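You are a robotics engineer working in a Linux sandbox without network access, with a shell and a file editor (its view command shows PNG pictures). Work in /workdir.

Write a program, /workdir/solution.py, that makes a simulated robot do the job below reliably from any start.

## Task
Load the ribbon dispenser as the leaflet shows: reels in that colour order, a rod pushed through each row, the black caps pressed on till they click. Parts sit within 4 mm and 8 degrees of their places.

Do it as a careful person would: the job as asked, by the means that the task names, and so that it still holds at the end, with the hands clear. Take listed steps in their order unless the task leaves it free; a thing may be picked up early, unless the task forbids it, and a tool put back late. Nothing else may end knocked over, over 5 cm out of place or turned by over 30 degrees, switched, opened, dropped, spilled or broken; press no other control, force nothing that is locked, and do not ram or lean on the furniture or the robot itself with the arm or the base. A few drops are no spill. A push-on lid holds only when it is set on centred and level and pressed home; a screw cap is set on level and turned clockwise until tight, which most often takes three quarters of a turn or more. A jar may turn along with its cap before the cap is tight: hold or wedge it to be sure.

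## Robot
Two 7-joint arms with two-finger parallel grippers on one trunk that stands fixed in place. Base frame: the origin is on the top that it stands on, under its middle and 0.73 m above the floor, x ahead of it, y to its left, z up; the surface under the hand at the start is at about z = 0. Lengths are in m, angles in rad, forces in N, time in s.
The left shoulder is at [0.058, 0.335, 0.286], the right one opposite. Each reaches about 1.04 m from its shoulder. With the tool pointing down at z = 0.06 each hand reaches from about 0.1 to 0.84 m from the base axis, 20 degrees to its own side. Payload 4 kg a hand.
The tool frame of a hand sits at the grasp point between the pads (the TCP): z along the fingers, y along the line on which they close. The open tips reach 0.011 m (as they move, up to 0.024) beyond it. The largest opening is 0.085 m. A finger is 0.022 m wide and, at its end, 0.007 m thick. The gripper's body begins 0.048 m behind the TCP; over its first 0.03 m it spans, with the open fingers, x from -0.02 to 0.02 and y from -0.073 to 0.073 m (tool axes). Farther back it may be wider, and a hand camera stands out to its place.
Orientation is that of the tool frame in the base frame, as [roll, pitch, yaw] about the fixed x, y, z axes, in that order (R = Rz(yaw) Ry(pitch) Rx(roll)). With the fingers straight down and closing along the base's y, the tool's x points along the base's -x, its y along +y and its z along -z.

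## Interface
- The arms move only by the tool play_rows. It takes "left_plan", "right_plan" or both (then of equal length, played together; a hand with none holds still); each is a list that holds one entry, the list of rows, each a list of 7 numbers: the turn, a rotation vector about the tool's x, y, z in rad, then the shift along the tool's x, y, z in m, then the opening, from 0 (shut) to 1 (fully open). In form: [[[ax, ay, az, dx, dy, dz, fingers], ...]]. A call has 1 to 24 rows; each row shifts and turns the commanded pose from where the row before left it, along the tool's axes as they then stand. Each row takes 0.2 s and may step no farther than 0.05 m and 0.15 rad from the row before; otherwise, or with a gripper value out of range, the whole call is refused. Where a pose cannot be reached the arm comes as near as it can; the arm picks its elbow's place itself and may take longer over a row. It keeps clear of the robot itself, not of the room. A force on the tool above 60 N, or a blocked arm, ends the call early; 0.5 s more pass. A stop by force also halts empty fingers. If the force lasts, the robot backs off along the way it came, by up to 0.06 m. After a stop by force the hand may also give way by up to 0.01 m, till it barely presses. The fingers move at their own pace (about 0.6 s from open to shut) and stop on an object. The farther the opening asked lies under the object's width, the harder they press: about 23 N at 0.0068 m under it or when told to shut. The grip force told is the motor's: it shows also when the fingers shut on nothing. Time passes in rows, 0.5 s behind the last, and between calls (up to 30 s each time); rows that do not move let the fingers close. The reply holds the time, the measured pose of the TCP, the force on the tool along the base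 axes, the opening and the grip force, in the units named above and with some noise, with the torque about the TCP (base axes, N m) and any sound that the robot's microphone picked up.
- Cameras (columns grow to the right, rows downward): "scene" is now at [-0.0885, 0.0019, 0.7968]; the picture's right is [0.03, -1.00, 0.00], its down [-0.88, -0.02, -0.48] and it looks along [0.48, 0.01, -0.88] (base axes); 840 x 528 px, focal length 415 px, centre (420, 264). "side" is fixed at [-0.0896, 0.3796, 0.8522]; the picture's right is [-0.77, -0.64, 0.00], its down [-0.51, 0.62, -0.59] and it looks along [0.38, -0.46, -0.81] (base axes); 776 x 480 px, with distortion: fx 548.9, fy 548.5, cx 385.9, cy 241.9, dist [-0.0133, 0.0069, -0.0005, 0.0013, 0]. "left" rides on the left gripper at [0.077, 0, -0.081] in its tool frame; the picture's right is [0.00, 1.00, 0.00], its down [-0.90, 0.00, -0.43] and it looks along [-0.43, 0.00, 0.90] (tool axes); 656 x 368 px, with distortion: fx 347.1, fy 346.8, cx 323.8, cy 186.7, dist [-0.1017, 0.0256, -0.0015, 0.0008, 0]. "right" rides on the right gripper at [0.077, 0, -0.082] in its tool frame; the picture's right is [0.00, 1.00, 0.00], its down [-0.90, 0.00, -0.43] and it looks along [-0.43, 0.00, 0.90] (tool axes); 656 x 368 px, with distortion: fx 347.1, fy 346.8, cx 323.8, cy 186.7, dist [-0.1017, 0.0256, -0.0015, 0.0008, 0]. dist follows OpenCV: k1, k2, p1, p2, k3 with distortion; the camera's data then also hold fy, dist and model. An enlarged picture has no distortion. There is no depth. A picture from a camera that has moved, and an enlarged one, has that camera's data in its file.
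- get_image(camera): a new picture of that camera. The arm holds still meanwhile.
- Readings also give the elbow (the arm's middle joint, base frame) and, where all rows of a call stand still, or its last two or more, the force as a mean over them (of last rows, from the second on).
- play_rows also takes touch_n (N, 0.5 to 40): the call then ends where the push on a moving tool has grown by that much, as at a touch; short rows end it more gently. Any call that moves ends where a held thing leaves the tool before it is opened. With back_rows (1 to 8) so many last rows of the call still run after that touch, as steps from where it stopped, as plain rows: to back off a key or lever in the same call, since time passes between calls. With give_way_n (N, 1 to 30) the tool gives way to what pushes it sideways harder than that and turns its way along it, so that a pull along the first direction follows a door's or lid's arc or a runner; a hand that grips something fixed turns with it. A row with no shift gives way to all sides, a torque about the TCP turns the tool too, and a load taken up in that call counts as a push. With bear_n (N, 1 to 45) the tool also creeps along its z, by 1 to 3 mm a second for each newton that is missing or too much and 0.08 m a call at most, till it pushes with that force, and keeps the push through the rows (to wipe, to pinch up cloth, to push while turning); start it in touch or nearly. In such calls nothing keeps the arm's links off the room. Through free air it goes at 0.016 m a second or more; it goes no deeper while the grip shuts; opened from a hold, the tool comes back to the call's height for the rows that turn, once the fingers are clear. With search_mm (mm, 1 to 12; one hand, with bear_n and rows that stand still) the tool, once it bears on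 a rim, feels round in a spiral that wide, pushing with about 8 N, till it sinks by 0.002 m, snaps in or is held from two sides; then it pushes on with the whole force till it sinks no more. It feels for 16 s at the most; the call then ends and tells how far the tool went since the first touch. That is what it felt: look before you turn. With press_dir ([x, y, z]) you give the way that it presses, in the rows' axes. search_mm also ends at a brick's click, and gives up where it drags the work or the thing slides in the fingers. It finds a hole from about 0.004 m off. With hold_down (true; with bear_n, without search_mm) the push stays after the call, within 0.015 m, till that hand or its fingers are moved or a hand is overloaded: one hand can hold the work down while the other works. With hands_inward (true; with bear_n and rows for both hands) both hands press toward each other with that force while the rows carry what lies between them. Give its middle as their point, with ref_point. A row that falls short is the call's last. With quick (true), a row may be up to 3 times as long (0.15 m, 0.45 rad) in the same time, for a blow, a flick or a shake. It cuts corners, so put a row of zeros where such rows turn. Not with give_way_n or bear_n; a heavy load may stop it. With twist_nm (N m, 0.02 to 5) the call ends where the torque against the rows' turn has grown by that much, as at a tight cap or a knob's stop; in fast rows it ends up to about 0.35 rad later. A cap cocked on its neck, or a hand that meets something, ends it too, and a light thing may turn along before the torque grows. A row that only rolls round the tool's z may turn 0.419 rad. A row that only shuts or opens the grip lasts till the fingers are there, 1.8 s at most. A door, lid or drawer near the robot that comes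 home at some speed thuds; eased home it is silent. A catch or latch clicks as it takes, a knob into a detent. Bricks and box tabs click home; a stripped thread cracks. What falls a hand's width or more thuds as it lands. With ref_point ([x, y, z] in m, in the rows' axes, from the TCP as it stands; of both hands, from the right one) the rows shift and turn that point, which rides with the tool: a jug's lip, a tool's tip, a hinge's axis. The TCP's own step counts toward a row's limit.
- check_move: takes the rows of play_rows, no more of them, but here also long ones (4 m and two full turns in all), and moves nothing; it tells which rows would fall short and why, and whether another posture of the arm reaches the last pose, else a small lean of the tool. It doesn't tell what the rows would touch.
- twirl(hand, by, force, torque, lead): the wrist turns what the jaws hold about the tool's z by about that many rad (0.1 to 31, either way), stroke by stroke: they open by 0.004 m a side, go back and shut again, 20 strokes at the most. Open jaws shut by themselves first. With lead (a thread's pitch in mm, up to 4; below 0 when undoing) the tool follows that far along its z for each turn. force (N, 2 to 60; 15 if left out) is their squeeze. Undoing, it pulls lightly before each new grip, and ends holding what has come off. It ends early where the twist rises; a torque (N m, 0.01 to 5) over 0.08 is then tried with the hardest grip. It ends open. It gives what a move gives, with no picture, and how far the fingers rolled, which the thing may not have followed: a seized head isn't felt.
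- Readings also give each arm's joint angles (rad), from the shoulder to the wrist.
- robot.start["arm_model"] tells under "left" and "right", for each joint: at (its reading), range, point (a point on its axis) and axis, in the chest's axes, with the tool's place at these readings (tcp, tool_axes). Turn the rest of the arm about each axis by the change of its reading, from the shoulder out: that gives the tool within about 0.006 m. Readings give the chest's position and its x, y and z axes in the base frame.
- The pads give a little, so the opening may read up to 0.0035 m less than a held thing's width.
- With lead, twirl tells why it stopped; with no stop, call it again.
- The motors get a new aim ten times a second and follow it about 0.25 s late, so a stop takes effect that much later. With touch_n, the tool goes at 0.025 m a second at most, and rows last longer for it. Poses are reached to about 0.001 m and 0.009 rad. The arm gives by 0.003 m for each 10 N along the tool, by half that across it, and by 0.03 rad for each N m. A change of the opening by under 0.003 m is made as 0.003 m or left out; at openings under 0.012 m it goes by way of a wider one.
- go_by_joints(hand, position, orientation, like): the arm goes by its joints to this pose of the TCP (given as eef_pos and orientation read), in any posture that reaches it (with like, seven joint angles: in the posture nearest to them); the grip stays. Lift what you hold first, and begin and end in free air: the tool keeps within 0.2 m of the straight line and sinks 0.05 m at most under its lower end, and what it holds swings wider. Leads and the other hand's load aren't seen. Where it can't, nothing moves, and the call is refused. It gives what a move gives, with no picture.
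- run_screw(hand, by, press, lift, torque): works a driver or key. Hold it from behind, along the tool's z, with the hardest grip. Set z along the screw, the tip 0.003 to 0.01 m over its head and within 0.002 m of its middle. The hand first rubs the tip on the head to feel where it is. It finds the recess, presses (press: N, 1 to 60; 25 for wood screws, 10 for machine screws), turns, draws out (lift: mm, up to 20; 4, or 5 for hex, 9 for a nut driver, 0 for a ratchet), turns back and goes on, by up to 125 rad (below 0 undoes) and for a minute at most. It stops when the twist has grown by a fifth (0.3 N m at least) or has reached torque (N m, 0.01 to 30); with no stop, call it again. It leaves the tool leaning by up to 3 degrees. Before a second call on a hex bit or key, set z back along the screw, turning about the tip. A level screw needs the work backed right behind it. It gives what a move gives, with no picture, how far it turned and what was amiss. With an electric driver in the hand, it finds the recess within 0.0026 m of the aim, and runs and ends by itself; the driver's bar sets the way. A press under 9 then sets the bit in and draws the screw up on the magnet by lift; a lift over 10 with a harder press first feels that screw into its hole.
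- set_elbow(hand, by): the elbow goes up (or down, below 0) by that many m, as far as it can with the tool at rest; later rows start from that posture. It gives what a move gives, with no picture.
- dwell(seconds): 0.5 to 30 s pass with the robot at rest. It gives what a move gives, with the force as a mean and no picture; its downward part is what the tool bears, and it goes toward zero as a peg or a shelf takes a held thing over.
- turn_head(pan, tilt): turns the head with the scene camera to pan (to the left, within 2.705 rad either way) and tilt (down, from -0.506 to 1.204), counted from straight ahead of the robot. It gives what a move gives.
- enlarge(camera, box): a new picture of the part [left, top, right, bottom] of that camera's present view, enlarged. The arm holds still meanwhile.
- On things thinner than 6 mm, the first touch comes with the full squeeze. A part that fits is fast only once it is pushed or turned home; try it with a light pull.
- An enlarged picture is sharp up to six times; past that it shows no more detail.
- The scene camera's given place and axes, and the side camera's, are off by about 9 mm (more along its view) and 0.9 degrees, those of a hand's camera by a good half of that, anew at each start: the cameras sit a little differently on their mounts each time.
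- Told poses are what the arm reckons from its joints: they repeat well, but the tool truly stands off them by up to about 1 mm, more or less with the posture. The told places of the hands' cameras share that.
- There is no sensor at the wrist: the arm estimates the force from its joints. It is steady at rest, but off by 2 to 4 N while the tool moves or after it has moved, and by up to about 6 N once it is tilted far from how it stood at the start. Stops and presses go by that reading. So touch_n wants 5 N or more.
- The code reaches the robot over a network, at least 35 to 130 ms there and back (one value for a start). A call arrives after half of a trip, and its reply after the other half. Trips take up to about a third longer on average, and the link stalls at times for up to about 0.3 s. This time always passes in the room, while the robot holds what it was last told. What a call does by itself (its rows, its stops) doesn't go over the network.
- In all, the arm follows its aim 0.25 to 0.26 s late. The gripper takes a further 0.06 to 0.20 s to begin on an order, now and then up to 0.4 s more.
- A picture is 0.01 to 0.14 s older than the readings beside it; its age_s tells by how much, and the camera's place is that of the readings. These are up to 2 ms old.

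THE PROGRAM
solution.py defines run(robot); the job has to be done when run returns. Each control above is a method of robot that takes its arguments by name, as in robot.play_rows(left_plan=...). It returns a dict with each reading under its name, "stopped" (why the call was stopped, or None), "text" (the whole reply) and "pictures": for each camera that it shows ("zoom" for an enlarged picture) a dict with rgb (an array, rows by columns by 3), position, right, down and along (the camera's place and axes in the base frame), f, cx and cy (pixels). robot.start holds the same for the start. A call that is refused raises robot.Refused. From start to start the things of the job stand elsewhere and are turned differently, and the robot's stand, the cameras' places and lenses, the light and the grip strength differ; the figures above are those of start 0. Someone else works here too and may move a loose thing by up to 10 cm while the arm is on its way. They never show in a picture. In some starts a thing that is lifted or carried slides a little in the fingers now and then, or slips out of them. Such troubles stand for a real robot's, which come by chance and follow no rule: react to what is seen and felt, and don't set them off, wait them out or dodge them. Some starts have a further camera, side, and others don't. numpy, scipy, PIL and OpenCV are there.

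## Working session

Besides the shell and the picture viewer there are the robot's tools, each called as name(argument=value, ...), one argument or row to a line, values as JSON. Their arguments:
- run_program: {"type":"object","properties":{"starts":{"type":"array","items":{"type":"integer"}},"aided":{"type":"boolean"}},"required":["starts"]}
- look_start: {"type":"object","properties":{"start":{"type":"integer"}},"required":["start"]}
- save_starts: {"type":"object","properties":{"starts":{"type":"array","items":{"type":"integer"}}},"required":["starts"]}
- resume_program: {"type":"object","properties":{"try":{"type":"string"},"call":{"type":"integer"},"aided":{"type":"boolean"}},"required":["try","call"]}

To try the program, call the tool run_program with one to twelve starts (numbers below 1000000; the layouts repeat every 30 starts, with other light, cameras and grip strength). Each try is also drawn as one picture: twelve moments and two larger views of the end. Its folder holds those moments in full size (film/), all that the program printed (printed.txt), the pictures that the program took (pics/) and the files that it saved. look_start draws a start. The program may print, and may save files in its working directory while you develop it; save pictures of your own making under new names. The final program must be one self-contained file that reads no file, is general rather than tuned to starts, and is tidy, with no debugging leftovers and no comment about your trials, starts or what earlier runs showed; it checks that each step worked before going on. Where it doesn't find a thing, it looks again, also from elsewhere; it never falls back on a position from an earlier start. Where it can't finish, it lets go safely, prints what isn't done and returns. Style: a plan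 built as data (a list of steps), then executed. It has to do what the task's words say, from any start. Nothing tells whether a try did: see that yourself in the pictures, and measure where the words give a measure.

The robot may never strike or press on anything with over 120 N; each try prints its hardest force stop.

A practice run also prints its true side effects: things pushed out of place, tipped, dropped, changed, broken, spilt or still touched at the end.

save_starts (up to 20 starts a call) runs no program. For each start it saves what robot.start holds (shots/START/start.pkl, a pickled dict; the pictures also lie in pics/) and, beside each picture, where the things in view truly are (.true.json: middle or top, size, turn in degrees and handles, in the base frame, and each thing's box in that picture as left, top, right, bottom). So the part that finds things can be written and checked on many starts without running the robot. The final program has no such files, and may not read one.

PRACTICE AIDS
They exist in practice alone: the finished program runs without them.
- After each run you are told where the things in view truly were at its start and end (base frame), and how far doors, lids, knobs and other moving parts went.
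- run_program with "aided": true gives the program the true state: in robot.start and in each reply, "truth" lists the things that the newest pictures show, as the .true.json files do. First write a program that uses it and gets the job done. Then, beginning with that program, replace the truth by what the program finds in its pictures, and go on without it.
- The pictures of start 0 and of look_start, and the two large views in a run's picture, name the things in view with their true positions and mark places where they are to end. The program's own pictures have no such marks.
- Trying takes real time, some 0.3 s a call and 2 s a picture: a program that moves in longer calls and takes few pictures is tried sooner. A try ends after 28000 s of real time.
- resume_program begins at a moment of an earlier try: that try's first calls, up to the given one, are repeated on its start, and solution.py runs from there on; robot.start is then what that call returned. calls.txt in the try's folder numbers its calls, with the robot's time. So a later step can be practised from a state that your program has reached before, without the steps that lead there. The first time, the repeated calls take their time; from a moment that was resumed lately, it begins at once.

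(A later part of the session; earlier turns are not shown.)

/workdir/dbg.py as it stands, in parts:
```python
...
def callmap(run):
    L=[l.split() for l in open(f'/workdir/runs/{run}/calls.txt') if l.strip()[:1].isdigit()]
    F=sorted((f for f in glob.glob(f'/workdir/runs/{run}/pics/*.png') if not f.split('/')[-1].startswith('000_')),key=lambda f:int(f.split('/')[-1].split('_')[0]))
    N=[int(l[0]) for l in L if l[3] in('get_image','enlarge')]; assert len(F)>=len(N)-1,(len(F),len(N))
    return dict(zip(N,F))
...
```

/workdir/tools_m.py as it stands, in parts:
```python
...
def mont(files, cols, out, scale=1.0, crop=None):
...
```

```bash
cd /workdir && cat parts/h_job.py
```

```text
# ---------------------------------------------------------------- the job

TRIES, PLACE_TOLERANCE, ANGLE_TOLERANCE = 8, 0.004, np.radians(8)
ROD_HOME, CAP_HOME = -WALL_OUT - ROD_NECK, WALL_OUT + CAP_END
ROD_BEFORE, CAP_STARTED = -WALL_OUT - ROD_TIP - 0.012, CAP_HOME + 0.004
ROD_STARTED = 0.06  # a rod this deep in its row stays there when let go
POCKET_OFFSETS = np.array([0, 1, -1, 0.5, -0.5, 2, -2, 1.5, -1.5, 3, -3]) / 1000
HOLE_OFFSETS = 0.0025 * np.array([0 * Z, Z, -Z, X, -X])
PRESSES = range(10, 41, 3)  # the rising forces on a cap, in newtons
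GIVE = 0.0004  # how far a pressing hand gives way for each newton


@dataclass(eq=False)
class Step:
    """One part and the action that fits it. Places are those of its middle, in the dispenser's frame."""
    action: Callable
    part: Part
    row: str
    brought: np.ndarray  # where the hand brings it
    place: np.ndarray  # where it ends
    tries: int = 0

    @property
    def sense(self):
        """How the part's axis ends, along the rods or against them."""
        return -1 if self.part.kind is CAP else 1

    def __str__(self):
        return f"{self.part} of the {self.row} row"


def make_plan(colours):
    """The job as a list of steps: the reels in these colours, then the rods, then the caps."""
    rows = (("far", np.array([ROW_X, 0, AXLE_Z])), ("near", np.array([-ROW_X, 0, AXLE_Z])))
    pockets = [(row, middle + (k - 1.5) * PITCH * Y) for row, middle in rows for k in range(4)]
    return ([Step(Job.seat_reel, Part(REEL, colour), row, pocket, pocket)
             for colour, (row, pocket) in zip(colours, pockets)] +
            [Step(Job.thread_rod, Part(ROD, "wood"), row, middle + ROD_BEFORE * Y, middle + ROD_HOME * Y)
             for row, middle in rows] +
            [Step(Job.press_cap, Part(CAP, "black"), row, middle + CAP_STARTED * Y, middle + CAP_HOME * Y)
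             for row, middle in rows])


class Job(Bench):
    """The actions on the parts, and the running of the plan."""

    def __init__(self, robot):
        super().__init__(robot)
        self.plan, self.troubles = [], (Trouble, robot.Refused)

    def bringing(self, step, hold):
        """The pose in which its own hand brings the step's part with that hold, or None if the hold won't do."""
        arm = self.arms[hold.kind.hand]
        pose = arm.placing(hold, self.dispenser.at(step.brought), step.sense * self.dispenser.way)
        if abs(hold.axis[2]) < 0.4 and arm.reaches(pose) and self.room(arm, pose, hold.kind.width, step.part) > -0.0005:
            return pose

    def usable(self, arm, step):
        """The pose in which the hand brings the step's part with its present hold."""
        pose = self.bringing(step, arm.hold)
        if pose is None or arm.side != step.part.kind.hand:
            raise Trouble(f"the {step.part} needs a better grip")
        return pose

    def grasps(self, arm, step):
        """Ways to grip the step's part as (cost, pose). After some tries, their order changes from try to try."""
        part, kind, fuss = step.part, step.part.kind, 0.5 * max(0, step.tries - 2)
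        pitches = np.arange(-1, 2) if kind is ROD else np.arange(-10, 11)
        for way, pitch, (rank, along) in product((1, -1), 0.155 * pitches, enumerate(kind.grips)):
            axis = way * np.array([np.cos(pitch), 0, np.sin(pitch)])
            hold = Part(kind, part.colour, kind.depth * Z - along * axis, axis)
            upright = holding(hold, part.centre, part.axis)
            cost = 3 * abs(pitch) + 0.4 * rank + 2 * (self.bringing(step, hold) is None)
            for roll in np.arange(-31, 32) * 0.1:
                pose = upright.turned(roll * part.axis, part.centre)
                if pose.tilt < 1:
                    yield cost + pose.tilt + 0.2 * angle_between(pose.R[:, 0], arm.inward) + fuss * RANDOM.random(), pose

    def best_grasp(self, arm, step):
        """The grasp that costs least, where each millimetre of room that it lacks counts too."""
        kind, best, least = step.part.kind, None, np.inf
        for cost, pose in sorted(self.grasps(arm, step), key=lambda option: option[0]):
            if cost < least and arm.reaches(pose) and arm.reaches(pose.back(0.05)):
                room = min(self.room(arm, pose.back(back), opening, step.part)
                           for back, opening in ((0, kind.width), (0, kind.opening), (0.025, kind.opening)))
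                cost += 1500 * max(0, 0.0008 - room)
                if room > -0.003 and cost < least:
                    best, least = pose, cost
        if best is None:
            raise Trouble(f"the fingers can't get at the {step.part}")
        return best

    def fetch(self, step):
        """Grips the step's part and takes it out of where it lies."""
        part = step.part
        arm = self.hand_for(part.kind, part.centre)
        self.misses.append(replace(part))
        pose = self.best_grasp(arm, step)
        self.travel(arm, pose.back(0.055), part.kind.opening)
        arm.go(pose.back(0.03))
        if not arm.feel(pose, 8, 0.002):
            raise Trouble(f"something is in the way to the {part}")
        arm.take(part)
        self.misses.pop()
        self.lift(arm)
        self.track_dispenser()
        return arm

    def lift(self, arm):
        """Raises what the hand holds, once a rod's tip is drawn out of its row."""
        tip = arm.held(arm.pose).at(ROD_TIP)
        if arm.part.kind is ROD and self.dispenser.hides(tip):
            arm.go(arm.aim.moved(-(self.dispenser.local(tip)[1] + WALL_OUT + 0.012) * self.dispenser.way), step=0.01)
        arm.go(arm.aim.moved(0.03 * Z), step=0.015)

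    def depth(self, part, step):
        """How far the tip of a rod is in the step's row, or its rod's tip in a cap; below zero if it isn't."""
        x, y, z = self.dispenser.local(part.at(ROD_TIP) if part.kind is ROD else part.centre) - step.place * [1, 0, 1]
        if np.hypot(x, z) > 0.01 or y < -WALL_OUT or part.kind is CAP and y < WALL_OUT:
            return -1
        return y + WALL_OUT if part.kind is ROD else ROD_HOME + ROD_TIP + CAP_END - y

    def check_hold(self, arm):
        """Sees how the part lies in the fingers now."""
        guess, closing = arm.held(arm.pose), arm.pose.R[:, 1]
        views = [self.look_at(arm, guess)]
        if guess.kind is ROD:
            views.append(self.zoom(guess.centre, 0.15))

        def between_pads(states):
            aside = (states[:, :3] - arm.pose.p) @ closing
            return np.column_stack([states[:, :3] - np.outer(aside - np.clip(aside, -0.001, 0.001), closing),
                                    unit(states[:, 3:] - np.outer(states[:, 3:] @ closing, closing))])

        states = np.concatenate([poses_near(guess.centre, spread, guess.axis, spread / guess.kind.reach, 1000)
                                 for spread in (0.002, 0.006)])
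        seen = guess.match(views, states, between_pads)
        if seen.score < 0.6 * SURE:
            raise Trouble(f"the {seen} can't be made out in the fingers")
        arm.note_hold(seen)

    def resting_poses(self, arm):
        """Poses that set the held part on a free spot of the board where its own hand gets at it, as (cost, pose)."""
        things = [part for part in self.parts + self.stands if part is not arm.part and part.centre is not None]
        axes = [turn(angle * Z) @ self.dispenser.way for angle in np.arange(8) * np.pi / 4] + [Z, -Z]
        own = self.arms[arm.part.kind.hand]
        for x, y, side, axis in product((-0.09, -0.04, 0.01, 0.05, 0.095), (0.11, 0.15, 0.21, 0.27), (1, -1), axes):
            lain = replace(arm.hold, centre=self.dispenser.at([x, side * y, 0]), axis=axis)
            lain.centre += (BOARD_Z - lain.points()[:, 2].min()) * Z
            points = lain.points()
            room = min(0.04, self.dispenser.free_round(points), *(thing.distance(points).min() for thing in things))
            if room > 0.015 and own.reaches(Pose(lain.centre, own.rest.R)) and self.hand_for(lain.kind, lain.centre) is own:
                for roll in np.arange(-3, 3.2, 0.25):
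                    pose = holding(arm.hold, lain.centre, axis, roll)
                    effort = 0.3 * pose.turn_to(arm.aim) + 3 * norm(pose.p - arm.aim.p)
                    if pose.tilt < 1:
                        yield 5 * abs(axis[2]) + pose.tilt + effort - 25 * room, pose

    def lay_down(self, arm):
        """Sets what the hand holds on a free spot, with its axis level if that can be."""
        for _, pose in sorted(self.resting_poses(arm), key=lambda option: option[0]):
            if arm.reaches(pose) and self.room(arm, pose.moved(0.003 * Z), arm.hold.kind.opening) > 0:
                self.travel(arm, pose.moved(0.025 * Z))
                arm.feel(pose.moved(-0.012 * Z), 6, 0.002, 0.003)
                arm.release()
                return
        raise Trouble(f"there is no free spot for the {arm.part}")

    def in_place(self, seen, step):
        return (norm(seen.centre - self.dispenser.at(step.place)) < PLACE_TOLERANCE and
                abs(seen.axis @ self.dispenser.way) > np.cos(ANGLE_TOLERANCE))

    def shows_done(self, view, step):
        """Whether the view bears out the step's part in its place, and no pose near it much better."""
        place, way = self.dispenser.at(step.place), step.sense * self.dispenser.way

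        def match(shift, wobble):
            low, high = np.r_[place - shift, way - wobble], np.r_[place + shift, way + wobble]
            return step.part.match([view], RANDOM.uniform(low, high, (1500, 6)),
                                   lambda states: with_unit_axes(np.clip(states, low, high)), EXACT[1:-1],
                                   self.dispenser.hides).score

        return match(0.002, 0.03) > max(0.75 * SURE, 0.8 * match(0.012, 0.3))

    def note_done(self, step):
        step.part.centre, step.part.axis = self.dispenser.at(step.place), step.sense * self.dispenser.way
        if step.part not in self.fitted:
            self.fitted.append(step.part)

    def confirm(self, step, view):
        if not self.shows_done(view, step):
            raise Trouble(f"the {step.part} isn't seen in its place")

    def seat_reel(self, step):
        """Lowers the reel into its pocket, feeling for it along the row if it lands on a divider."""
        if self.in_place(step.part, step):
            return self.note_done(step)
        arm = self.fetch(step)
        self.travel(arm, self.usable(arm, step).moved(0.055 * Z))
        for offset in POCKET_OFFSETS:
            self.check_hold(arm)
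            goal = self.usable(arm, step).moved(offset * self.dispenser.way)
            arm.go(goal.moved(0.022 * Z), step=0.015)
            if arm.feel(goal.moved(-0.002 * Z), 6, 0.006, 0.004):
                arm.release()
                self.note_done(step)
                arm.go(arm.aim.moved(0.055 * Z), step=0.02)
                return self.confirm(step, arm.look())
            arm.go(goal.moved(0.035 * Z), step=0.015)
        raise Trouble(f"the {step.part} won't go into its pocket")

    def start_rod(self, step):
        """Takes the rod and pushes it in as far as the fingers can follow."""
        arm = self.fetch(step)
        way, mouth = self.dispenser.way, self.dispenser.at([step.place[0], -WALL_OUT, AXLE_Z])
        self.travel(arm, self.usable(arm, step))
        for offset in HOLE_OFFSETS:
            self.check_hold(arm)
            start = self.usable(arm, step).moved(offset)
            stroke = (mouth - start.p) @ way - 0.016
            if stroke < ROD_STARTED + 0.012:
                raise Trouble("the rod needs a better grip")
            arm.go(start, step=0.01)
            if arm.feel(start.moved(stroke * way), 10, 0.004):
                arm.release()
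                arm.go(arm.aim.moved(0.045 * Z), step=0.02)
                return
            arm.go(start, step=0.01)
        raise Trouble("the rod won't go into its row")

    def get_behind(self, arm, point, way):
        """Brings the shut fingers down a little short of the point."""
        self.travel(arm, arm.behind(point - 0.012 * way, way).moved(0.04 * Z), 0)
        if not arm.feel(arm.behind(point - 0.012 * way, way), 8, 0.002, 0.01):
            raise Trouble(f"something is in the way of the {arm.side} fingers")

    def thread_rod(self, step):
        """Starts the rod in its row, and pushes it home by its head with the shut fingers."""
        rod, arm = step.part, self.arms["right"]
        if self.in_place(rod, step):
            return self.note_done(step)
        if self.depth(rod, step) < ROD_STARTED:
            self.start_rod(step)
        way, home = self.dispenser.way, self.dispenser.at(step.place + ROD_END * Y)
        self.get_behind(arm, home + (rod.at(ROD_END) - home) @ way * way, way)
        if arm.feel(arm.behind(home + 0.004 * way, way), 10, 0.007):
            self.note_done(step)
        else:
            rod.centre = self.dispenser.at(step.place) + (arm.pose.p - arm.behind(home, way).p) @ way * way
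        arm.go(arm.aim.moved(-0.01 * way), arm.aim.moved(0.05 * Z - 0.01 * way), step=0.02)
        self.confirm(step, self.zoom(rod.centre, 0.16))

    def back_rod(self, step):
        """Sets the right hand's shut fingers against the head of the row's rod."""
        arm, way = self.arms["right"], self.dispenser.way
        head = self.dispenser.at([step.place[0], ROD_HOME + ROD_END, AXLE_Z])
        self.get_behind(arm, head, way)
        arm.feel(arm.behind(head + 0.005 * way, way), 7, 0.008, 0.002)

    def start_cap(self, step):
        """Takes the cap and slips it over the rod's tip, feeling round for that if it doesn't go on."""
        arm = self.fetch(step)
        way = self.dispenser.way
        self.travel(arm, self.usable(arm, step).moved(0.016 * way))
        self.back_rod(step)
        for offset in HOLE_OFFSETS:
            self.check_hold(arm)
            goal = self.usable(arm, step).moved(offset)
            arm.go(goal.moved(0.016 * way), step=0.01)
            if arm.feel(goal.moved(-0.003 * way), 8, 0.007, 0.002):
                arm.release()
                arm.go(arm.aim.moved(0.045 * Z), step=0.02)
                return
            arm.go(goal.moved(0.016 * way), step=0.01)
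        raise Trouble("the cap won't go onto the rod's tip")

    def move_both(self, goals, step):
        """Moves both hands at once and lets them settle. Tells whether that ran to its end."""
        paths = {arm: arm.path([goal], step) for arm, goal in goals.items()}
        count, plans = max(map(len, paths.values())) + 2, {}
        for arm, path in paths.items():
            plans |= arm.plan(path + path[-1:] * (count - len(path)))
        reply = self.robot.play_rows(**plans)
        for arm, goal in goals.items():
            arm.read(reply)
            arm.aim = arm.pose if reply["stopped"] else goal
        return not reply["stopped"]

    def squeeze(self):
        """Presses the hands together along the rods, ever harder till just past a click, and parts them again."""
        ways = {arm: arm.inward[1] * self.dispenser.way for arm in self.arms.values()}
        for force in PRESSES:
            clicked = self.arms["left"].clicked
            goals = {arm: arm.aim.moved(GIVE * np.clip(force + arm.force @ way, 0, 7) * way) for arm, way in ways.items()}
            if not self.move_both(goals, 0.004) or clicked:
                break
        for distance in (0, 0.025):
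            self.move_both({arm: arm.pose.moved(-distance * way) for arm, way in ways.items()}, 0.01)

    def press_cap(self, step):
        """Starts the cap on its rod, and presses it till it clicks while the other hand backs the rod."""
        cap, arm = step.part, self.arms["left"]
        arm.clicked = False
        if self.depth(cap, step) < 0:
            self.start_cap(step)
        else:
            self.back_rod(step)
        way = self.dispenser.way
        home = self.dispenser.at(step.place + CAP_END * Y + HOLE_OFFSETS[(step.tries - 1) % len(HOLE_OFFSETS)])
        self.get_behind(arm, home + ((cap.centre - home) @ way + CAP_END) * way, -way)
        arm.feel(arm.behind(home, -way), 8, 0.008, 0.002)
        self.squeeze()
        if not arm.clicked:
            raise Trouble("the cap didn't click")
        self.note_done(step)
        self.free_hands()

    def free_hands(self):
        """Draws the hands back from the work, has them set down what they hold, and sends them to rest."""
        for arm in self.arms.values():
            if arm.part and arm.part.kind is CAP and self.dispenser.hides(arm.held(arm.pose).centre):
                arm.release()
            if arm.part:
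                self.lift(arm)
            elif arm.aim.p[2] < TRAVEL_HEIGHTS[0]:
                arm.go(arm.aim.back(0.05), step=0.02)
        for arm in self.arms.values():
            if arm.part:
                self.make_way(arm)
                self.lay_down(arm)
                arm.go(arm.aim.back(0.05), step=0.02)
        self.make_way()

    def review(self):
        """Looks over the fitted reels and rods, and takes up again any step whose part isn't seen in place."""
        self.free_hands()
        if not self.track_dispenser():
            self.find_dispenser()
        view = self.zoom(self.dispenser.at(AXLE_Z * Z), 0.16)
        for step in self.plan:
            if step.part in self.fitted:
                self.note_done(step)
                if not (step.part.kind is CAP or self.shows_done(view, step) or
                        self.inspect(step.part, replace(step.part), False) and self.in_place(step.part, step)):
                    print(f"{step}: not in its place after all")
                    self.fitted.remove(step.part)
        self.make_way()

    def perform(self, step):
        step.tries += 1
        self.locate(step.part)
        step.action(self, step)

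    def undone(self):
        return [step for step in self.plan if step.part not in self.fitted]

    def persist(self, action):
        """Runs an action, up to three times if it meets with trouble."""
        for left in (2, 1, 0):
            try:
                return action()
            except self.troubles as trouble:
                if not left:
                    raise
                print(f"Once more: {trouble}")

    def execute(self, plan):
        """Takes the steps in their order, with a review after each sort of part and after any trouble."""
        self.plan, self.parts = plan, [step.part for step in plan]
        self.survey(self.board_views(), REEL, ROD)
        self.stands = [replace(part) for part in self.parts]
        while self.undone():
            step = self.undone()[0]
            if step.tries == TRIES:
                raise Trouble(f"the {step} failed {TRIES} times")
            try:
                self.perform(step)
                if any(other.part.kind is step.part.kind for other in self.undone()):
                    continue
            except self.troubles as trouble:
                print(f"{step}: {trouble}")
            self.persist(self.review)

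    def give_up(self):
        """Leaves the hands empty and clear. What can't be set on a free spot is set down where it is."""
        with suppress(*self.troubles):
            self.free_hands()
        for arm in self.arms.values():
            with suppress(*self.troubles):
                if arm.part:
                    arm.feel(arm.aim.moved(-arm.aim.p[2] * Z), 6, 0.002)
                    arm.release()
                arm.go(arm.aim.raised(0.2))


def run(robot):
    job = Job(robot)
    try:
        job.persist(job.ready_arms)
        job.persist(job.calibrate)
        job.execute(make_plan(job.persist(job.read_leaflet)))
        print("Done: the dispenser is loaded.")
    except job.troubles as trouble:
        job.give_up()
        print(f"Stopped: {trouble}")
        print("Not done:", ", ".join(map(str, job.undone())) or ("the last check" if job.plan else "the whole job"))
```

```bash
cd /workdir && cat harness.py mk.py ed.py rep.py dbg.py mock.py; ls
```

```text
# ======== development harness ========
import pickle, time as _time, traceback
np.set_printoptions(precision=1, suppress=True, linewidth=200)
LOG = open('log.txt', 'w'); RECORDS = []; _print = print
CONFIG = __CONFIG__
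def log(*a): LOG.write(' '.join(map(str, a)) + '\n'); LOG.flush()
def print(*a): log('PRINT', *a); _print(*a)
class Spy:
    def __init__(s, robot): s.r = robot; s.start = robot.start; s.Refused = robot.Refused; s.n = 0; s.t = 0; s.truth = []; s.drop = None
    def __getattr__(s, name):
        def call(**kw):
            s.n += 1
            r = getattr(s.r, name)(**kw); s.t = r.get('time', s.t)
            for k, p in (r.get('pictures') or {}).items(): p['n'] = (s.n, k); p['truth'] = r.get('truth', [])
            s.text = r.get('text')
            if r.get('heard') or (r.get('stopped') and 'touch_n' not in kw): log('   call', s.n, 'heard', r.get('heard'), 'stopped', r.get('stopped'))
            return r
        return call
_vinit = View.__init__
def _init(s, picture, camera): _vinit(s, picture, camera); s.n = picture.get('n'); s.truth = picture.get('truth', [])
View.__init__ = _init
def true_error(seen, views):
    key = {'rod': 'rod', 'cap': 'cap', 'reel': seen.colour + ' ribbon'}[seen.kind.name]
    T = [t for v in views for t in v.truth if key in t['name']]
    if not T: return None, ''
    t = min(T, key=lambda t: norm(seen.centre - t['centre']))
    return t, 'err %s true yaw %s tilt %s' % ((seen.centre - t['centre']) * 1000, t.get('yaw'), t.get('tilt'))
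_match = Part.match
def match(s, views, states, *a, **kw):
    import sys
    seen = _match(s, views, states, *a, **kw); t, e = true_error(seen, views); who = sys._getframe(1).f_code.co_name
    if who == 'match': SCORES.append(round(float(seen.score), 2))
    else: log('   %s %s %s score %.2f at %s axis %s %s' % (who, [v.n[0] for v in views], seen, seen.score, seen.centre * 1000, np.round(seen.axis, 2).tolist(), e))
    RECORDS.append(dict(who=who, kind=s.kind.name, colour=s.colour, views=[(v.n, v.camera.mount.copy(), v.camera.grey.copy()) for v in views], seen=(seen.centre, seen.axis, seen.score), truth=t, guess=states.mean(0), poses={k: tuple(a.pose) for k, a in JOB.arms.items()}, place=JOB.dispenser.place.copy()))
    return seen
Part.match = match
SCORES = []; _done = Job.shows_done
def shows_done(s, view, step):
    SCORES.clear(); r = _done(s, view, step); log('   shows_done', view.n[0], view.camera.name, step.part, r, *SCORES); return r
Job.shows_done = shows_done
_fit = Dispenser.fit
def fit(s, views, *a):
    r = _fit(s, views, *a)
    if a[1] == 0.003: return r
    pass; T = [t for v in views for t in v.truth if 'dispenser' in t['name']]
    log('   fit', [v.n[0] for v in views], views[0].camera.name, '%.2f' % r, s.place * 1000, T and (T[0]['centre'], T[0]['yaw']) or ''); return r
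Dispenser.fit = fit
_arrived = Arm.arrived
def arrived(s, reply, goal, free):
    try: return _arrived(s, reply, goal, free)
    except Trouble as t:
        log('   TROUBLE call', SPY.n, t, 'goal', goal.p * 1000, 'off', (s.pose.p - goal.p) * 1000, 'joints', np.round(reply[s.side + '_joint angles'], 2).tolist(), [v for k, v in reply.items() if 'out of reach' in k], 'F', s.force); raise
Arm.arrived = arrived
_str = Arm.straighten
def straighten(s):
    if STEP: log('   STRAIGHTEN call', SPY.n + 1, s.side, np.round(s.joints, 2).tolist())
    _str(s)
Arm.straighten = straighten
_feel = Arm.feel
def feel(s, goal, *a):
    n = SPY.n; r = _feel(s, goal, *a); log('   feel', s.side, n + 1, 'calls', SPY.n - n, r, (s.pose.p - goal.p) * 1000, 'F', s.force, 'w %.1f' % (s.width * 1000)); return r
Arm.feel = feel
_sight = Bench.sightings
def sightings(s, part, views):
    r = _sight(s, part, views); log('   sightings', [v.n[0] for v in views], part, *['%.2f%s' % (x.score, np.round(x.centre * 1000).astype(int)) for x in r[:4]]); return r
Bench.sightings = sightings
_perform = Job.perform
def perform(s, step):
    global STEP
    STEP = step; log('STEP', step, 'try', step.tries + 1, 'call', SPY.n, 't', SPY.t, 'real %.0f cpu %.0f' % (_time.time() - T0, _time.process_time())); _perform(s, step)
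Job.perform = perform
_both = Job.move_both
def both(s, goals, step):
    r = _both(s, goals, step); L, R = s.arms['left'], s.arms['right']; log('   squeeze', r, L.clicked, L.force[1], R.force[1], 'y %.1f %.1f' % (L.pose.p[1] * 1000, R.pose.p[1] * 1000)); return r
Job.move_both = both
_travel = Bench.travel
def travel(s, arm, goal, opening=None):
    key = '%s %s' % (STEP.part.colour, STEP.row) if STEP else None
    if arm.part and key in DROPS:
        share, spin = DROPS.pop(key); mid = arm.aim.raised(0.11).toward(goal.raised(0.11), share); mid = mid.turned(np.array(spin, float), mid.p)
        arm.go(arm.aim.raised(0.11), mid); log('   DROP', key)
        SPY.play_rows(**{arm.side + '_plan': [[[0] * 6 + [(arm.part.kind.width + 0.012) / 0.085]]]}); arm.grip(0)
    _travel(s, arm, goal, opening)
Bench.travel = travel
_jinit = Job.__init__
def jinit(s, robot):
    global JOB
    JOB = s; _jinit(s, robot)
Job.__init__ = jinit
_run = run
def run(robot):
    global SPY, T0, STEP, DROPS
    SPY = Spy(robot); T0 = _time.time(); STEP = None
    DROPS = dict(CONFIG.get('drops', {}))
    if CONFIG.get('random'):
        g = np.random.default_rng(int(abs(robot.start['left_eef_pos'][0] * 1e4 + robot.start['pictures']['scene']['rgb'].sum() % 1000)))
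        keys = [c + ' far' for c in ('yellow', 'orange', 'red', 'pink')] + [c + ' near' for c in ('purple', 'blue', 'teal', 'green')]
        n = CONFIG['random']
        for k in [*g.choice(keys, n[0], False), *g.choice(['wood far', 'wood near'], n[1], False), *g.choice(['black far', 'black near'], n[2], False)]:
            DROPS[str(k)] = (g.uniform(0.1, 1), g.normal(size=3) * CONFIG.get('spin', 0.15))
        log('DROPS', DROPS)
    try: _run(SPY)
    except Exception: print(traceback.format_exc()[-900:])
    log('END calls', SPY.n, 't', SPY.t, 'real %.0f' % (_time.time() - T0))
    pickle.dump(RECORDS, open('records.pkl', 'wb'))
import glob,sys
def source():
    return ''.join(open(f).read() for f in sorted(glob.glob('/workdir/parts/*.py')))
if __name__=='__main__':
    open('/workdir/core.py','w').write(source())
    if len(sys.argv)>1:
        open('/workdir/solution.py','w').write(source()+('' if sys.argv[1]=='final' else open('/workdir/harness.py').read().replace('__CONFIG__',sys.argv[1])))
def edit(p,*pairs):
    p='/workdir/'+p; s=open(p).read()
    for a,b in pairs:
        assert s.count(a)==1,(p,a,s.count(a))
        s=s.replace(a,b)
    open(p,'w').write(s)
def between(p,a,b,new):
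    p='/workdir/'+p; s=open(p).read(); assert s.count(a)==1,(a,s.count(a)); i=s.index(a); j=s.index(b,i+1) if b else len(s)
    open(p,'w').write(s[:i]+new+s[j:])
# one compact line per try from the harness log
import sys,re,glob,numpy as np
for f in sorted(sum((glob.glob(f'/workdir/runs/{a}*/log.txt') for a in sys.argv[1:]),[])):
    L=open(f).read().split('\n'); out=[f.split('/')[-2]]
    def sc(pat): 
        v=[float(m.group(1)) for l in L for m in [re.search(pat+r'.*?score (\d\.\d+)',l)] if m]; return '%d-%d'%(min(v)*100,max(v)*100) if v else '-'
    out+=['insp']+[sc(r'inspect .*? %s '%k) for k in('reel','rod','cap')]+['hold']+[sc(r'check_hold .*? %s '%k) for k in('reel','rod','cap')]
    d={k:[float(l.split()[-2]) for l in L if 'shows_done' in l and f' {k} ' in l] for k in('reel','rod','cap')}
    out+=['done']+['%d'%(100*min(v)) if v else '-' for v in d.values()]+['F%d'%sum('shows_done' in l and 'False' in l for l in L)]
    out+=['feelF%d'%sum('   feel' in l and 'False' in l for l in L),'fit',*['%d'%(100*float(re.search(r' (\d\.\d\d) ',l).group(1))) for l in L if '   fit ' in l][:4]]
    out+=['snap',*[l.split()[3] for a,l in zip(L,L[1:]) if 'heard snap' in a and 'squeeze' in l],L[-2].replace('END ','')]
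    print(*out)
    for l in L:
        if 'TROUBLE' in l and 'slipped' not in l or 'STRAIGHTEN' in l or 'stopped' in l and 'stopped None' not in l: print('    ',l.strip()[:210])
from core import *
from tools_m import mont
def draw(part,view,size=260,like=False,pad=1.5):
    o=Outline(part.kind,part.colour,view,part.centre); uv,n,m,sh,bo=o.trace(np.r_[part.centre,part.axis][None])
    c=view.project(part.centre); r=part.kind.reach*view.scale(part.centre)*(pad if part.kind.name!='rod' else 1.1); k=size/2/r
    M=np.array([[k,0,size/2-k*c[0]],[0,k,size/2-k*c[1]]])
    src=np.dstack([norm(o.image[...,:2])*400]*2+[o.image[...,2]*255]) if like else 255*(view.rgb/255)**.75
    im=np.ascontiguousarray(np.clip(cv2.warpAffine(np.float32(src),M,(size,size),flags=cv2.INTER_CUBIC),0,255).astype(np.uint8))
    for p,s,b in zip(uv[0],sh[0],bo[0]):
        if s: cv2.circle(im,tuple(int(x*16) for x in M@[*p,1]),16,(0,255,0) if b else (255,255,0),-1,cv2.LINE_AA,4)
    return im
import json,pickle,glob
from PIL import Image
from functools import lru_cache
@lru_cache(None)
def callmap(run):
    L=[l.split() for l in open(f'/workdir/runs/{run}/calls.txt') if l.strip()[:1].isdigit()]
    F=sorted((f for f in glob.glob(f'/workdir/runs/{run}/pics/*.png') if not f.split('/')[-1].startswith('000_')),key=lambda f:int(f.split('/')[-1].split('_')[0]))
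    N=[int(l[0]) for l in L if l[3] in('get_image','enlarge')]; assert len(F)>=len(N)-1,(len(F),len(N))
    return dict(zip(N,F))
def pic(run,n):
    f=callmap(run)[n]; d=json.load(open(f[:-3]+'json')); d['rgb']=np.array(Image.open(f).convert('RGB')); return d
KINDS=dict(reel=REEL,rod=ROD,cap=CAP)
def recs(run): return pickle.load(open(f'/workdir/runs/{run}/records.pkl','rb'))
def views_of(run,r): return [View(pic(run,n[0]),Camera(n[1],m,g)) for n,m,g in r['views']]
def seen_of(r): return Part(KINDS[r['kind']],r['colour'],*r['seen'])
np.set_printoptions(precision=1,suppress=True,linewidth=200)
from dbg import *
class R: Refused=KeyError
def job(dx,dy):
    r=R(); r.start=pickle.load(open(f'/workdir/shots/0/start.pkl','rb')); b=Job(r); b.dispenser=Dispenser([dx,dy,0])
    b.leaflet=Leaflet.__new__(Leaflet); b.leaflet.place=np.array([dx+0.19,0,0,SHEET_LEAN]); b.plan=make_plan(list(RIBBONS)); b.parts=[s.part for s in b.plan]
    for a in b.arms.values(): a.aim=a.pose=a.rest
    return b
cal.pkl
cal0.npy
capset.py
capz.py
collect2.py
core.py
dbg.py
ds.py
ed.py
exp_tail.py
fit0.py
harness.py
lib0.py
mk.py
mock.py
model.txt
o1.txt
o2.txt
parts
pics
rep.py
runs
shots
solution.py
src
start0
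t1.py
t10.py
t11.py
t12.py
t13.py
t14.py
t2.py
t20.py
t21.py
t22.py
t3.py
t4.py
t5.py
t6.py
t7.py
t8.py
t9.py
tools_m.py
v
```

```bash
cd /workdir && ls runs | tail -8; grep -n 'STEP black cap of the near' runs/029_start2/log.txt | head; awk '/STEP black cap of the far row try 1/,0' runs/029_start2/log.txt | grep -v 'shows_done\|squeeze\|   fit' | cut -c1-170 | head -70
```

```text
025_start17
026_start17
027_start2
028_start17
029_start2
029_start21
029_start3
029_start6
216:STEP black cap of the near row try 1 call 389 t 651.8 real 382 cpu 93
233:STEP black cap of the near row try 2 call 407 t 683.0 real 411 cpu 109
248:STEP black cap of the near row try 3 call 423 t 713.0 real 431 cpu 118
264:STEP black cap of the near row try 4 call 440 t 745.9 real 452 cpu 126
321:STEP black cap of the near row try 5 call 657 t 1081.6 real 669 cpu 190
338:STEP black cap of the near row try 6 call 675 t 1119.2 real 704 cpu 208
353:STEP black cap of the near row try 7 call 691 t 1149.9 real 728 cpu 216
373:STEP black cap of the near row try 8 call 712 t 1189.2 real 755 cpu 226
STEP black cap of the far row try 1 call 321 t 538.8 real 302 cpu 75
   sightings [322, 323] black cap 0.53[167 158  28] 0.52[167 104  28] 0.43[234 -23  28] 0.42[234   9  28]
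   sightings [322, 323] black cap 0.53[167 158  28] 0.53[167 103  28] 0.43[234 -23  28] 0.42[ 211 -109   28]
   inspect [326, 329] black cap score 0.64 at [171.7 159.6  20.7] axis [0.01, -1.0, 0.04] err [-0.3  0.6 -1.3] true yaw 0.0 tilt 90
   feel left 332 calls 1 True [-0.8 -0.2 -0.6] F [0.5 1.3 2.5] w 34.5
   DROP black far
   TROUBLE call 338 the black cap slipped out of the fingers goal [199.  149.1 110. ] off [ 0.3  0.3 -0.1] joints [0.7, 0.37, -0.49, 2.31, 0.43, 0.77, -0.21] [] F [-0.6  
PRINT black cap of the far row: the black cap slipped out of the fingers
STEP black cap of the far row try 2 call 342 t 574.7 real 329 cpu 89
   inspect [345, 348] black cap score 0.34 at [214.1 138.7  93.6] axis [-0.03, 0.99, 0.11] err [ 16.1 -31.3  72.6] true yaw 47.0 tilt 180
   sightings [349] black cap 0.56[172 103  28] 0.48[199 164  28] 0.45[325 135  28] 0.34[244 136  28]
   inspect [352, 355] black cap score 0.53 at [171.3 105.   18.2] axis [0.01, -1.0, 0.06] err [-0.7  1.  -3.8] true yaw 0.0 tilt 90
   feel left 358 calls 1 True [ 0.7 -0.6  0.1] F [0.1 1.  3.6] w 34.0
   feel right 364 calls 1 True [ 0.3 -0.2 -0.4] F [ 0.1 -0.2  0.5] w 0.0
   feel right 365 calls 1 True [ 0.2 -5.   0.5] F [ 0.8 -2.2  0.6] w 0.0
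   check_hold [367] black cap score 0.50 at [324.9  82.2  44.5] axis [0.0, -1.0, 0.0] err [-0.1  0.2 -0.5] true yaw -30.0 tilt 87
   feel left 369 calls 1 True [-0.5  1.5  0.1] F [1.2 5.  0.4] w 19.1
   feel left 373 calls 1 True [ 0.1 -0.2  0.1] F [-0.6  1.1  2.2] w 0.0
   feel left 374 calls 1 True [0.3 1.1 0.3] F [0.1 5.5 2.2] w 0.0
   call 380 heard snap stopped None
STEP black cap of the near row try 1 call 389 t 651.8 real 382 cpu 93
   sightings [390, 391] black cap 0.54[198 171  28] 0.43[143 -59  28] 0.41[234   9  28] 0.40[234 -23  28]
   sightings [390, 391] black cap 0.53[198 171  28] 0.43[234 -23  28] 0.40[ 155 -276   28] 0.40[234  16  28]
   inspect [394, 397] black cap score 0.60 at [198.1 170.7  19.8] axis [0.01, -0.0, 1.0] err [ 0.1  0.7 -1.2] true yaw 47.0 tilt 180
   feel left 400 calls 3 False [-0.5 -4.4  4.3] F [1.3 1.1 2.4] w 34.0
PRINT black cap of the near row: something is in the way to the black cap
STEP black cap of the near row try 2 call 407 t 683.0 real 411 cpu 109
   inspect [410, 413] black cap score 0.61 at [198.3 170.8  19.6] axis [0.01, -0.01, 1.0] err [ 0.3  0.8 -1.4] true yaw 47.0 tilt 180
   feel left 416 calls 3 False [-0.9 -5.   4.3] F [0.9 1.9 1.7] w 33.6
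PRINT black cap of the near row: something is in the way to the black cap
STEP black cap of the near row try 3 call 423 t 713.0 real 431 cpu 118
   inspect [426, 429] black cap score 0.60 at [198.  170.8  19.6] axis [0.01, -0.02, 1.0] err [ 0.   0.8 -1.4] true yaw 47.0 tilt 180
   feel left 432 calls 3 False [-1.2 -4.4  4.3] F [1.  3.1 2. ] w 34.5
PRINT black cap of the near row: something is in the way to the black cap
   STRAIGHTEN call 438 left [0.99, -0.09, 1.15, 1.72, 0.08, 1.46, 1.72]
STEP black cap of the near row try 4 call 440 t 745.9 real 452 cpu 126
   inspect [443, 446] black cap score 0.60 at [198.2 170.1  20.8] axis [0.02, 0.01, 1.0] err [ 0.2  0.1 -0.2] true yaw 47.0 tilt 180
   sightings [447] black cap 0.42[203 150  28] 0.40[323 157  28] 0.36[231 186  28] 0.36[260 114  28]
   inspect [450, 453] black cap score 0.55 at [198.2 170.4  19.9] axis [0.01, 0.03, 1.0] err [ 0.2  0.4 -1.1] true yaw 47.0 tilt 180
   sightings [456, 457] black cap 0.44[234 -23  28] 0.43[234   9  28] 0.43[ 211 -110   28] 0.43[ 155 -276   28]
   sightings [456, 457] black cap 0.47[215 -64  28] 0.45[234 -23  28] 0.43[234   9  28] 0.42[ 211 -110   28]
   inspect [460, 463] black cap score 0.34 at [227.5 -80.9   7.6] axis [0.02, -0.95, -0.31] err [ -97.5 -144.9  -33.4] true yaw 180.0 tilt 90
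   inspect [466, 469] black cap score 0.42 at [247.  -41.3  26.9] axis [-0.08, 0.99, 0.12] err [ -78.  -105.3  -14.1] true yaw 180.0 tilt 90
   inspect [472, 475] black cap score 0.43 at [246.1  -8.8  22.6] axis [-0.1, 0.99, 0.1] err [-78.9 -72.8 -18.4] true yaw 180.0 tilt 90
   sightings [476, 477, 478, 479, 480, 481] black cap 0.60[ 690 -718   28] 0.48[ 713 -790   28] 0.47[ 382 -649   28] 0.46[ 155 -276   28]
   call 484 heard None stopped stopped in row 20 (right hand): the force on the tool passed its limit at 60 N (the readings are from after the stop); the commanded pose i
   call 485 heard None stopped stopped in row 12 (right hand): the force on the tool passed its limit at 60 N (the readings are from after the stop); the commanded pose i
   call 486 heard None stopped stopped in row 6 (right hand): the force on the tool passed its limit at 60 N (the readings are from after the stop); the commanded pose is
   call 487 heard None stopped stopped in row 6 (right hand): the force on the tool passed its limit at 60 N (the readings are from after the stop); the commanded pose is
   inspect [490, 493] black cap score 0.31 at [ 391.3 -654.6   37. ] axis [0.99, -0.03, -0.1] err [  66.3 -718.6   -4. ] true yaw 180.0 tilt 90
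   sightings [497] black cap 0.48[200 152  28] 0.39[233  16  28] 0.37[233 -59  28] 0.37[234 -17  28]
   inspect [500, 503] black cap score 0.55 at [198.1 170.8  19.5] axis [0.01, -0.0, 1.0] err [ 0.1  0.8 -1.5] true yaw 47.0 tilt 180
   inspect [506, 509] black cap score 0.36 at [233.4 -11.4  32.3] axis [-0.04, 0.99, 0.16] err [-91.6 -75.4  -8.7] true yaw 180.0 tilt 90
   inspect [512, 515] black cap score 0.33 at [246.5 -72.2  20.4] axis [-0.02, 0.96, 0.29] err [ -78.5 -136.2  -20.6] true yaw 180.0 tilt 90
   sightings [517] black cap 0.42[384  45  28] 0.40[314  68  28] 0.39[250 -58  28] 0.36[264  38  28]
   inspect [520, 523] black cap score 0.26 at [359.5  25.8  17. ] axis [0.92, -0.02, -0.4] err [ 34.5 -38.2 -24. ] true yaw 180.0 tilt 90
   inspect [526, 530] black cap score 0.52 at [324.6  65.   40.5] axis [0.01, 1.0, 0.09] err [-0.4  1.  -0.5] true yaw 180.0 tilt 90
   inspect [533, 536] black cap score 0.34 at [242.9 -72.8  19.3] axis [0.0, 0.97, 0.22] err [ -82.1 -136.8  -21.7] true yaw 180.0 tilt 90
   sightings [538] black cap 0.51[ 159 -185   28] 0.46[ 157 -279   28] 0.45[ 200 -184   28] 0.39[ 198 -279   28]
   inspect [541, 545] black cap score 0.35 at [ 159.3 -183.9    8.5] axis [0.04, -0.94, -0.33] err [-165.7 -247.9  -32.5] true yaw 180.0 tilt 90
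   inspect [550, 553] black cap score 0.31 at [ 160.4 -280.    17.5] axis [-0.99, -0.02, 0.11] err [-164.6 -344.   -23.5] true yaw 180.0 tilt 90
   STRAIGHTEN call 556 right [-1.54, 0.21, -1.53, 1.66, 0.2, 1.48, 1.56]
   inspect [559, 562] black cap score 0.38 at [ 202.6 -182.3    7.1] axis [-0.01, -0.91, -0.41] err [-122.4 -246.3  -33.9] true yaw 180.0 tilt 90
   sightings [564] black cap 0.35[346 -81  28] 0.34[ 303 -107   28] 0.31[372 125  28] 0.30[325  80  28]
   inspect [567, 571] black cap score 0.43 at [319.3 -88.7  30.8] axis [-0.05, -1.0, 0.09] err [  -5.7 -152.7  -10.2] true yaw 180.0 tilt 90
   inspect [574, 577] black cap score 0.36 at [ 303.8 -113.8   37.6] axis [0.01, -0.9, -0.44] err [ -21.2 -177.8   -3.4] true yaw 180.0 tilt 90
   inspect [580, 583] black cap score 0.25 at [372.3 143.2  11.7] axis [-0.98, -0.01, -0.18] err [ 47.3  79.2 -29.3] true yaw 180.0 tilt 90
   sightings [585] black cap 0.40[280 298  28] 0.39[236 249  28] 0.36[237 297  28]
   inspect [588, 591] black cap score 0.26 at [277.6 284.9  13.1] axis [-0.99, -0.0, -0.11] err [ 79.6 114.9  -7.9] true yaw 47.0 tilt 180
   inspect [594, 597] black cap score 0.26 at [230.9 254.3  10.7] axis [-1.0, -0.01, -0.07] err [ 32.9  84.3 -10.3] true yaw 47.0 tilt 180
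```

```bash
cd /workdir && cat tools_m.py; cat model.txt | head -60; ls start0/pics shots | head -50
```

```text
from PIL import Image
import sys
def mont(files, cols, out, scale=1.0, crop=None):
    ims=[Image.open(f).convert('RGB') if isinstance(f,str) else Image.fromarray(f) for f in files]
    if crop: ims=[i.crop(crop) for i in ims]
    ims=[i.resize((int(i.width*scale),int(i.height*scale)),Image.LANCZOS) for i in ims]
    w=max(i.width for i in ims);h=max(i.height for i in ims)
    rows=(len(ims)+cols-1)//cols
    M=Image.new('RGB',(w*cols,h*rows))
    for k,i in enumerate(ims): M.paste(i,((k%cols)*w,(k//cols)*h))
    M.save(out)

MODEL={"left": {"at": [0.05009, 0.14451, 0.40579, 1.62403, -0.05725, 1.38597, -2.77926], "range": [[-3.05433, 3.05433], [-2.19911, 2.19911], [-3.05433, 3.05433], [0.03491, 2.53073], [-3.05433, 3.05433], [-2.04204, 2.04204], [-3.05433, 3.05433]], "point": [[0.06, 0.33, -0.1283], [0.0603, 0.3354, 0.0], [0.0908, 0.3402, 0.2082], [0.1233, 0.3327, 0.4161], [0.317, 0.3994, 0.3772], [0.4144, 0.4362, 0.3576], [0.4143, 0.4361, 0.1902]], "axis": [[0.0, 0.0, -1.0], [0.05, 0.9987, 0.0], [0.1438, -0.0072, 0.9896], [-0.3441, 0.9372, 0.0568], [0.9189, 0.3486, -0.1846], [-0.3546, 0.935, 0.0007], [-0.001, 0.0003, -1.0]], "slides": [False, False, False, False, False, False, False], "tcp": [0.4141, 0.4361, 0.0481], "tool_axes": [[-1.0, -0.0001, 0.001], [-0.0001, 1.0, 0.0003], [-0.001, 0.0003, -1.0]]}, "right": {"at": [0.85259, 0.40195, 0.01728, 1.33238, -0.00698, 1.40604, 2.30593], "range": [[-3.05433, 3.05433], [-2.19911, 2.19911], [-3.05433, 3.05433], [0.03491, 2.53073], [-3.05433, 3.05433], [-2.04204, 2.04204], [-3.05433, 3.05433]], "point": [[0.06, -0.33, -0.1283], [0.064, -0.3335, 0.0], [0.123, -0.2758, 0.1936], [0.1724, -0.2095, 0.3872], [0.3056, -0.0527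, 0.3533], [0.3756, 0.0249, 0.336], [0.3756, 0.0252, 0.1686]], "axis": [[0.0, 0.0, 1.0], [-0.753, 0.658, 0.0], [-0.2574, -0.2946, -0.9203], [-0.7425, 0.6699, -0.0067], [-0.6618, -0.7318, 0.1627], [-0.7417, 0.6707, 0.0001], [-0.0008, -0.001, 1.0]], "slides": [False, False, False, False, False, False, False], "tcp": [0.3757, 0.0254, 0.0265], "tool_axes": [[-1.0, 0.0, -0.0008], [0.0, 1.0, 0.001], [0.0008, 0.001, -1.0]]}}
shots:
0
1
10
11
12
13
14
15
16
17
18
19
2
20
21
22
23
24
25
26
27
28
29
3
4
5
6
7
8
9

start0/pics:
000_left.json
000_left.png
000_right.json
000_right.png
000_scene.json
000_scene.png
000_side.json
000_side.png
```

```bash
cd /workdir && cat > t23.py <<'E'
from dbg import *
run='029_start2'
cm=callmap(run)
ims=[]
for n in (393,394,396,397,390,476,478,481):
    if n in cm: ims.append(np.array(Image.open(cm[n]).convert('RGB').resize((656,368))))
mont(ims,2,'v/a.png',0.8)
E
python3 t23.py
```

```text
(no output)
```

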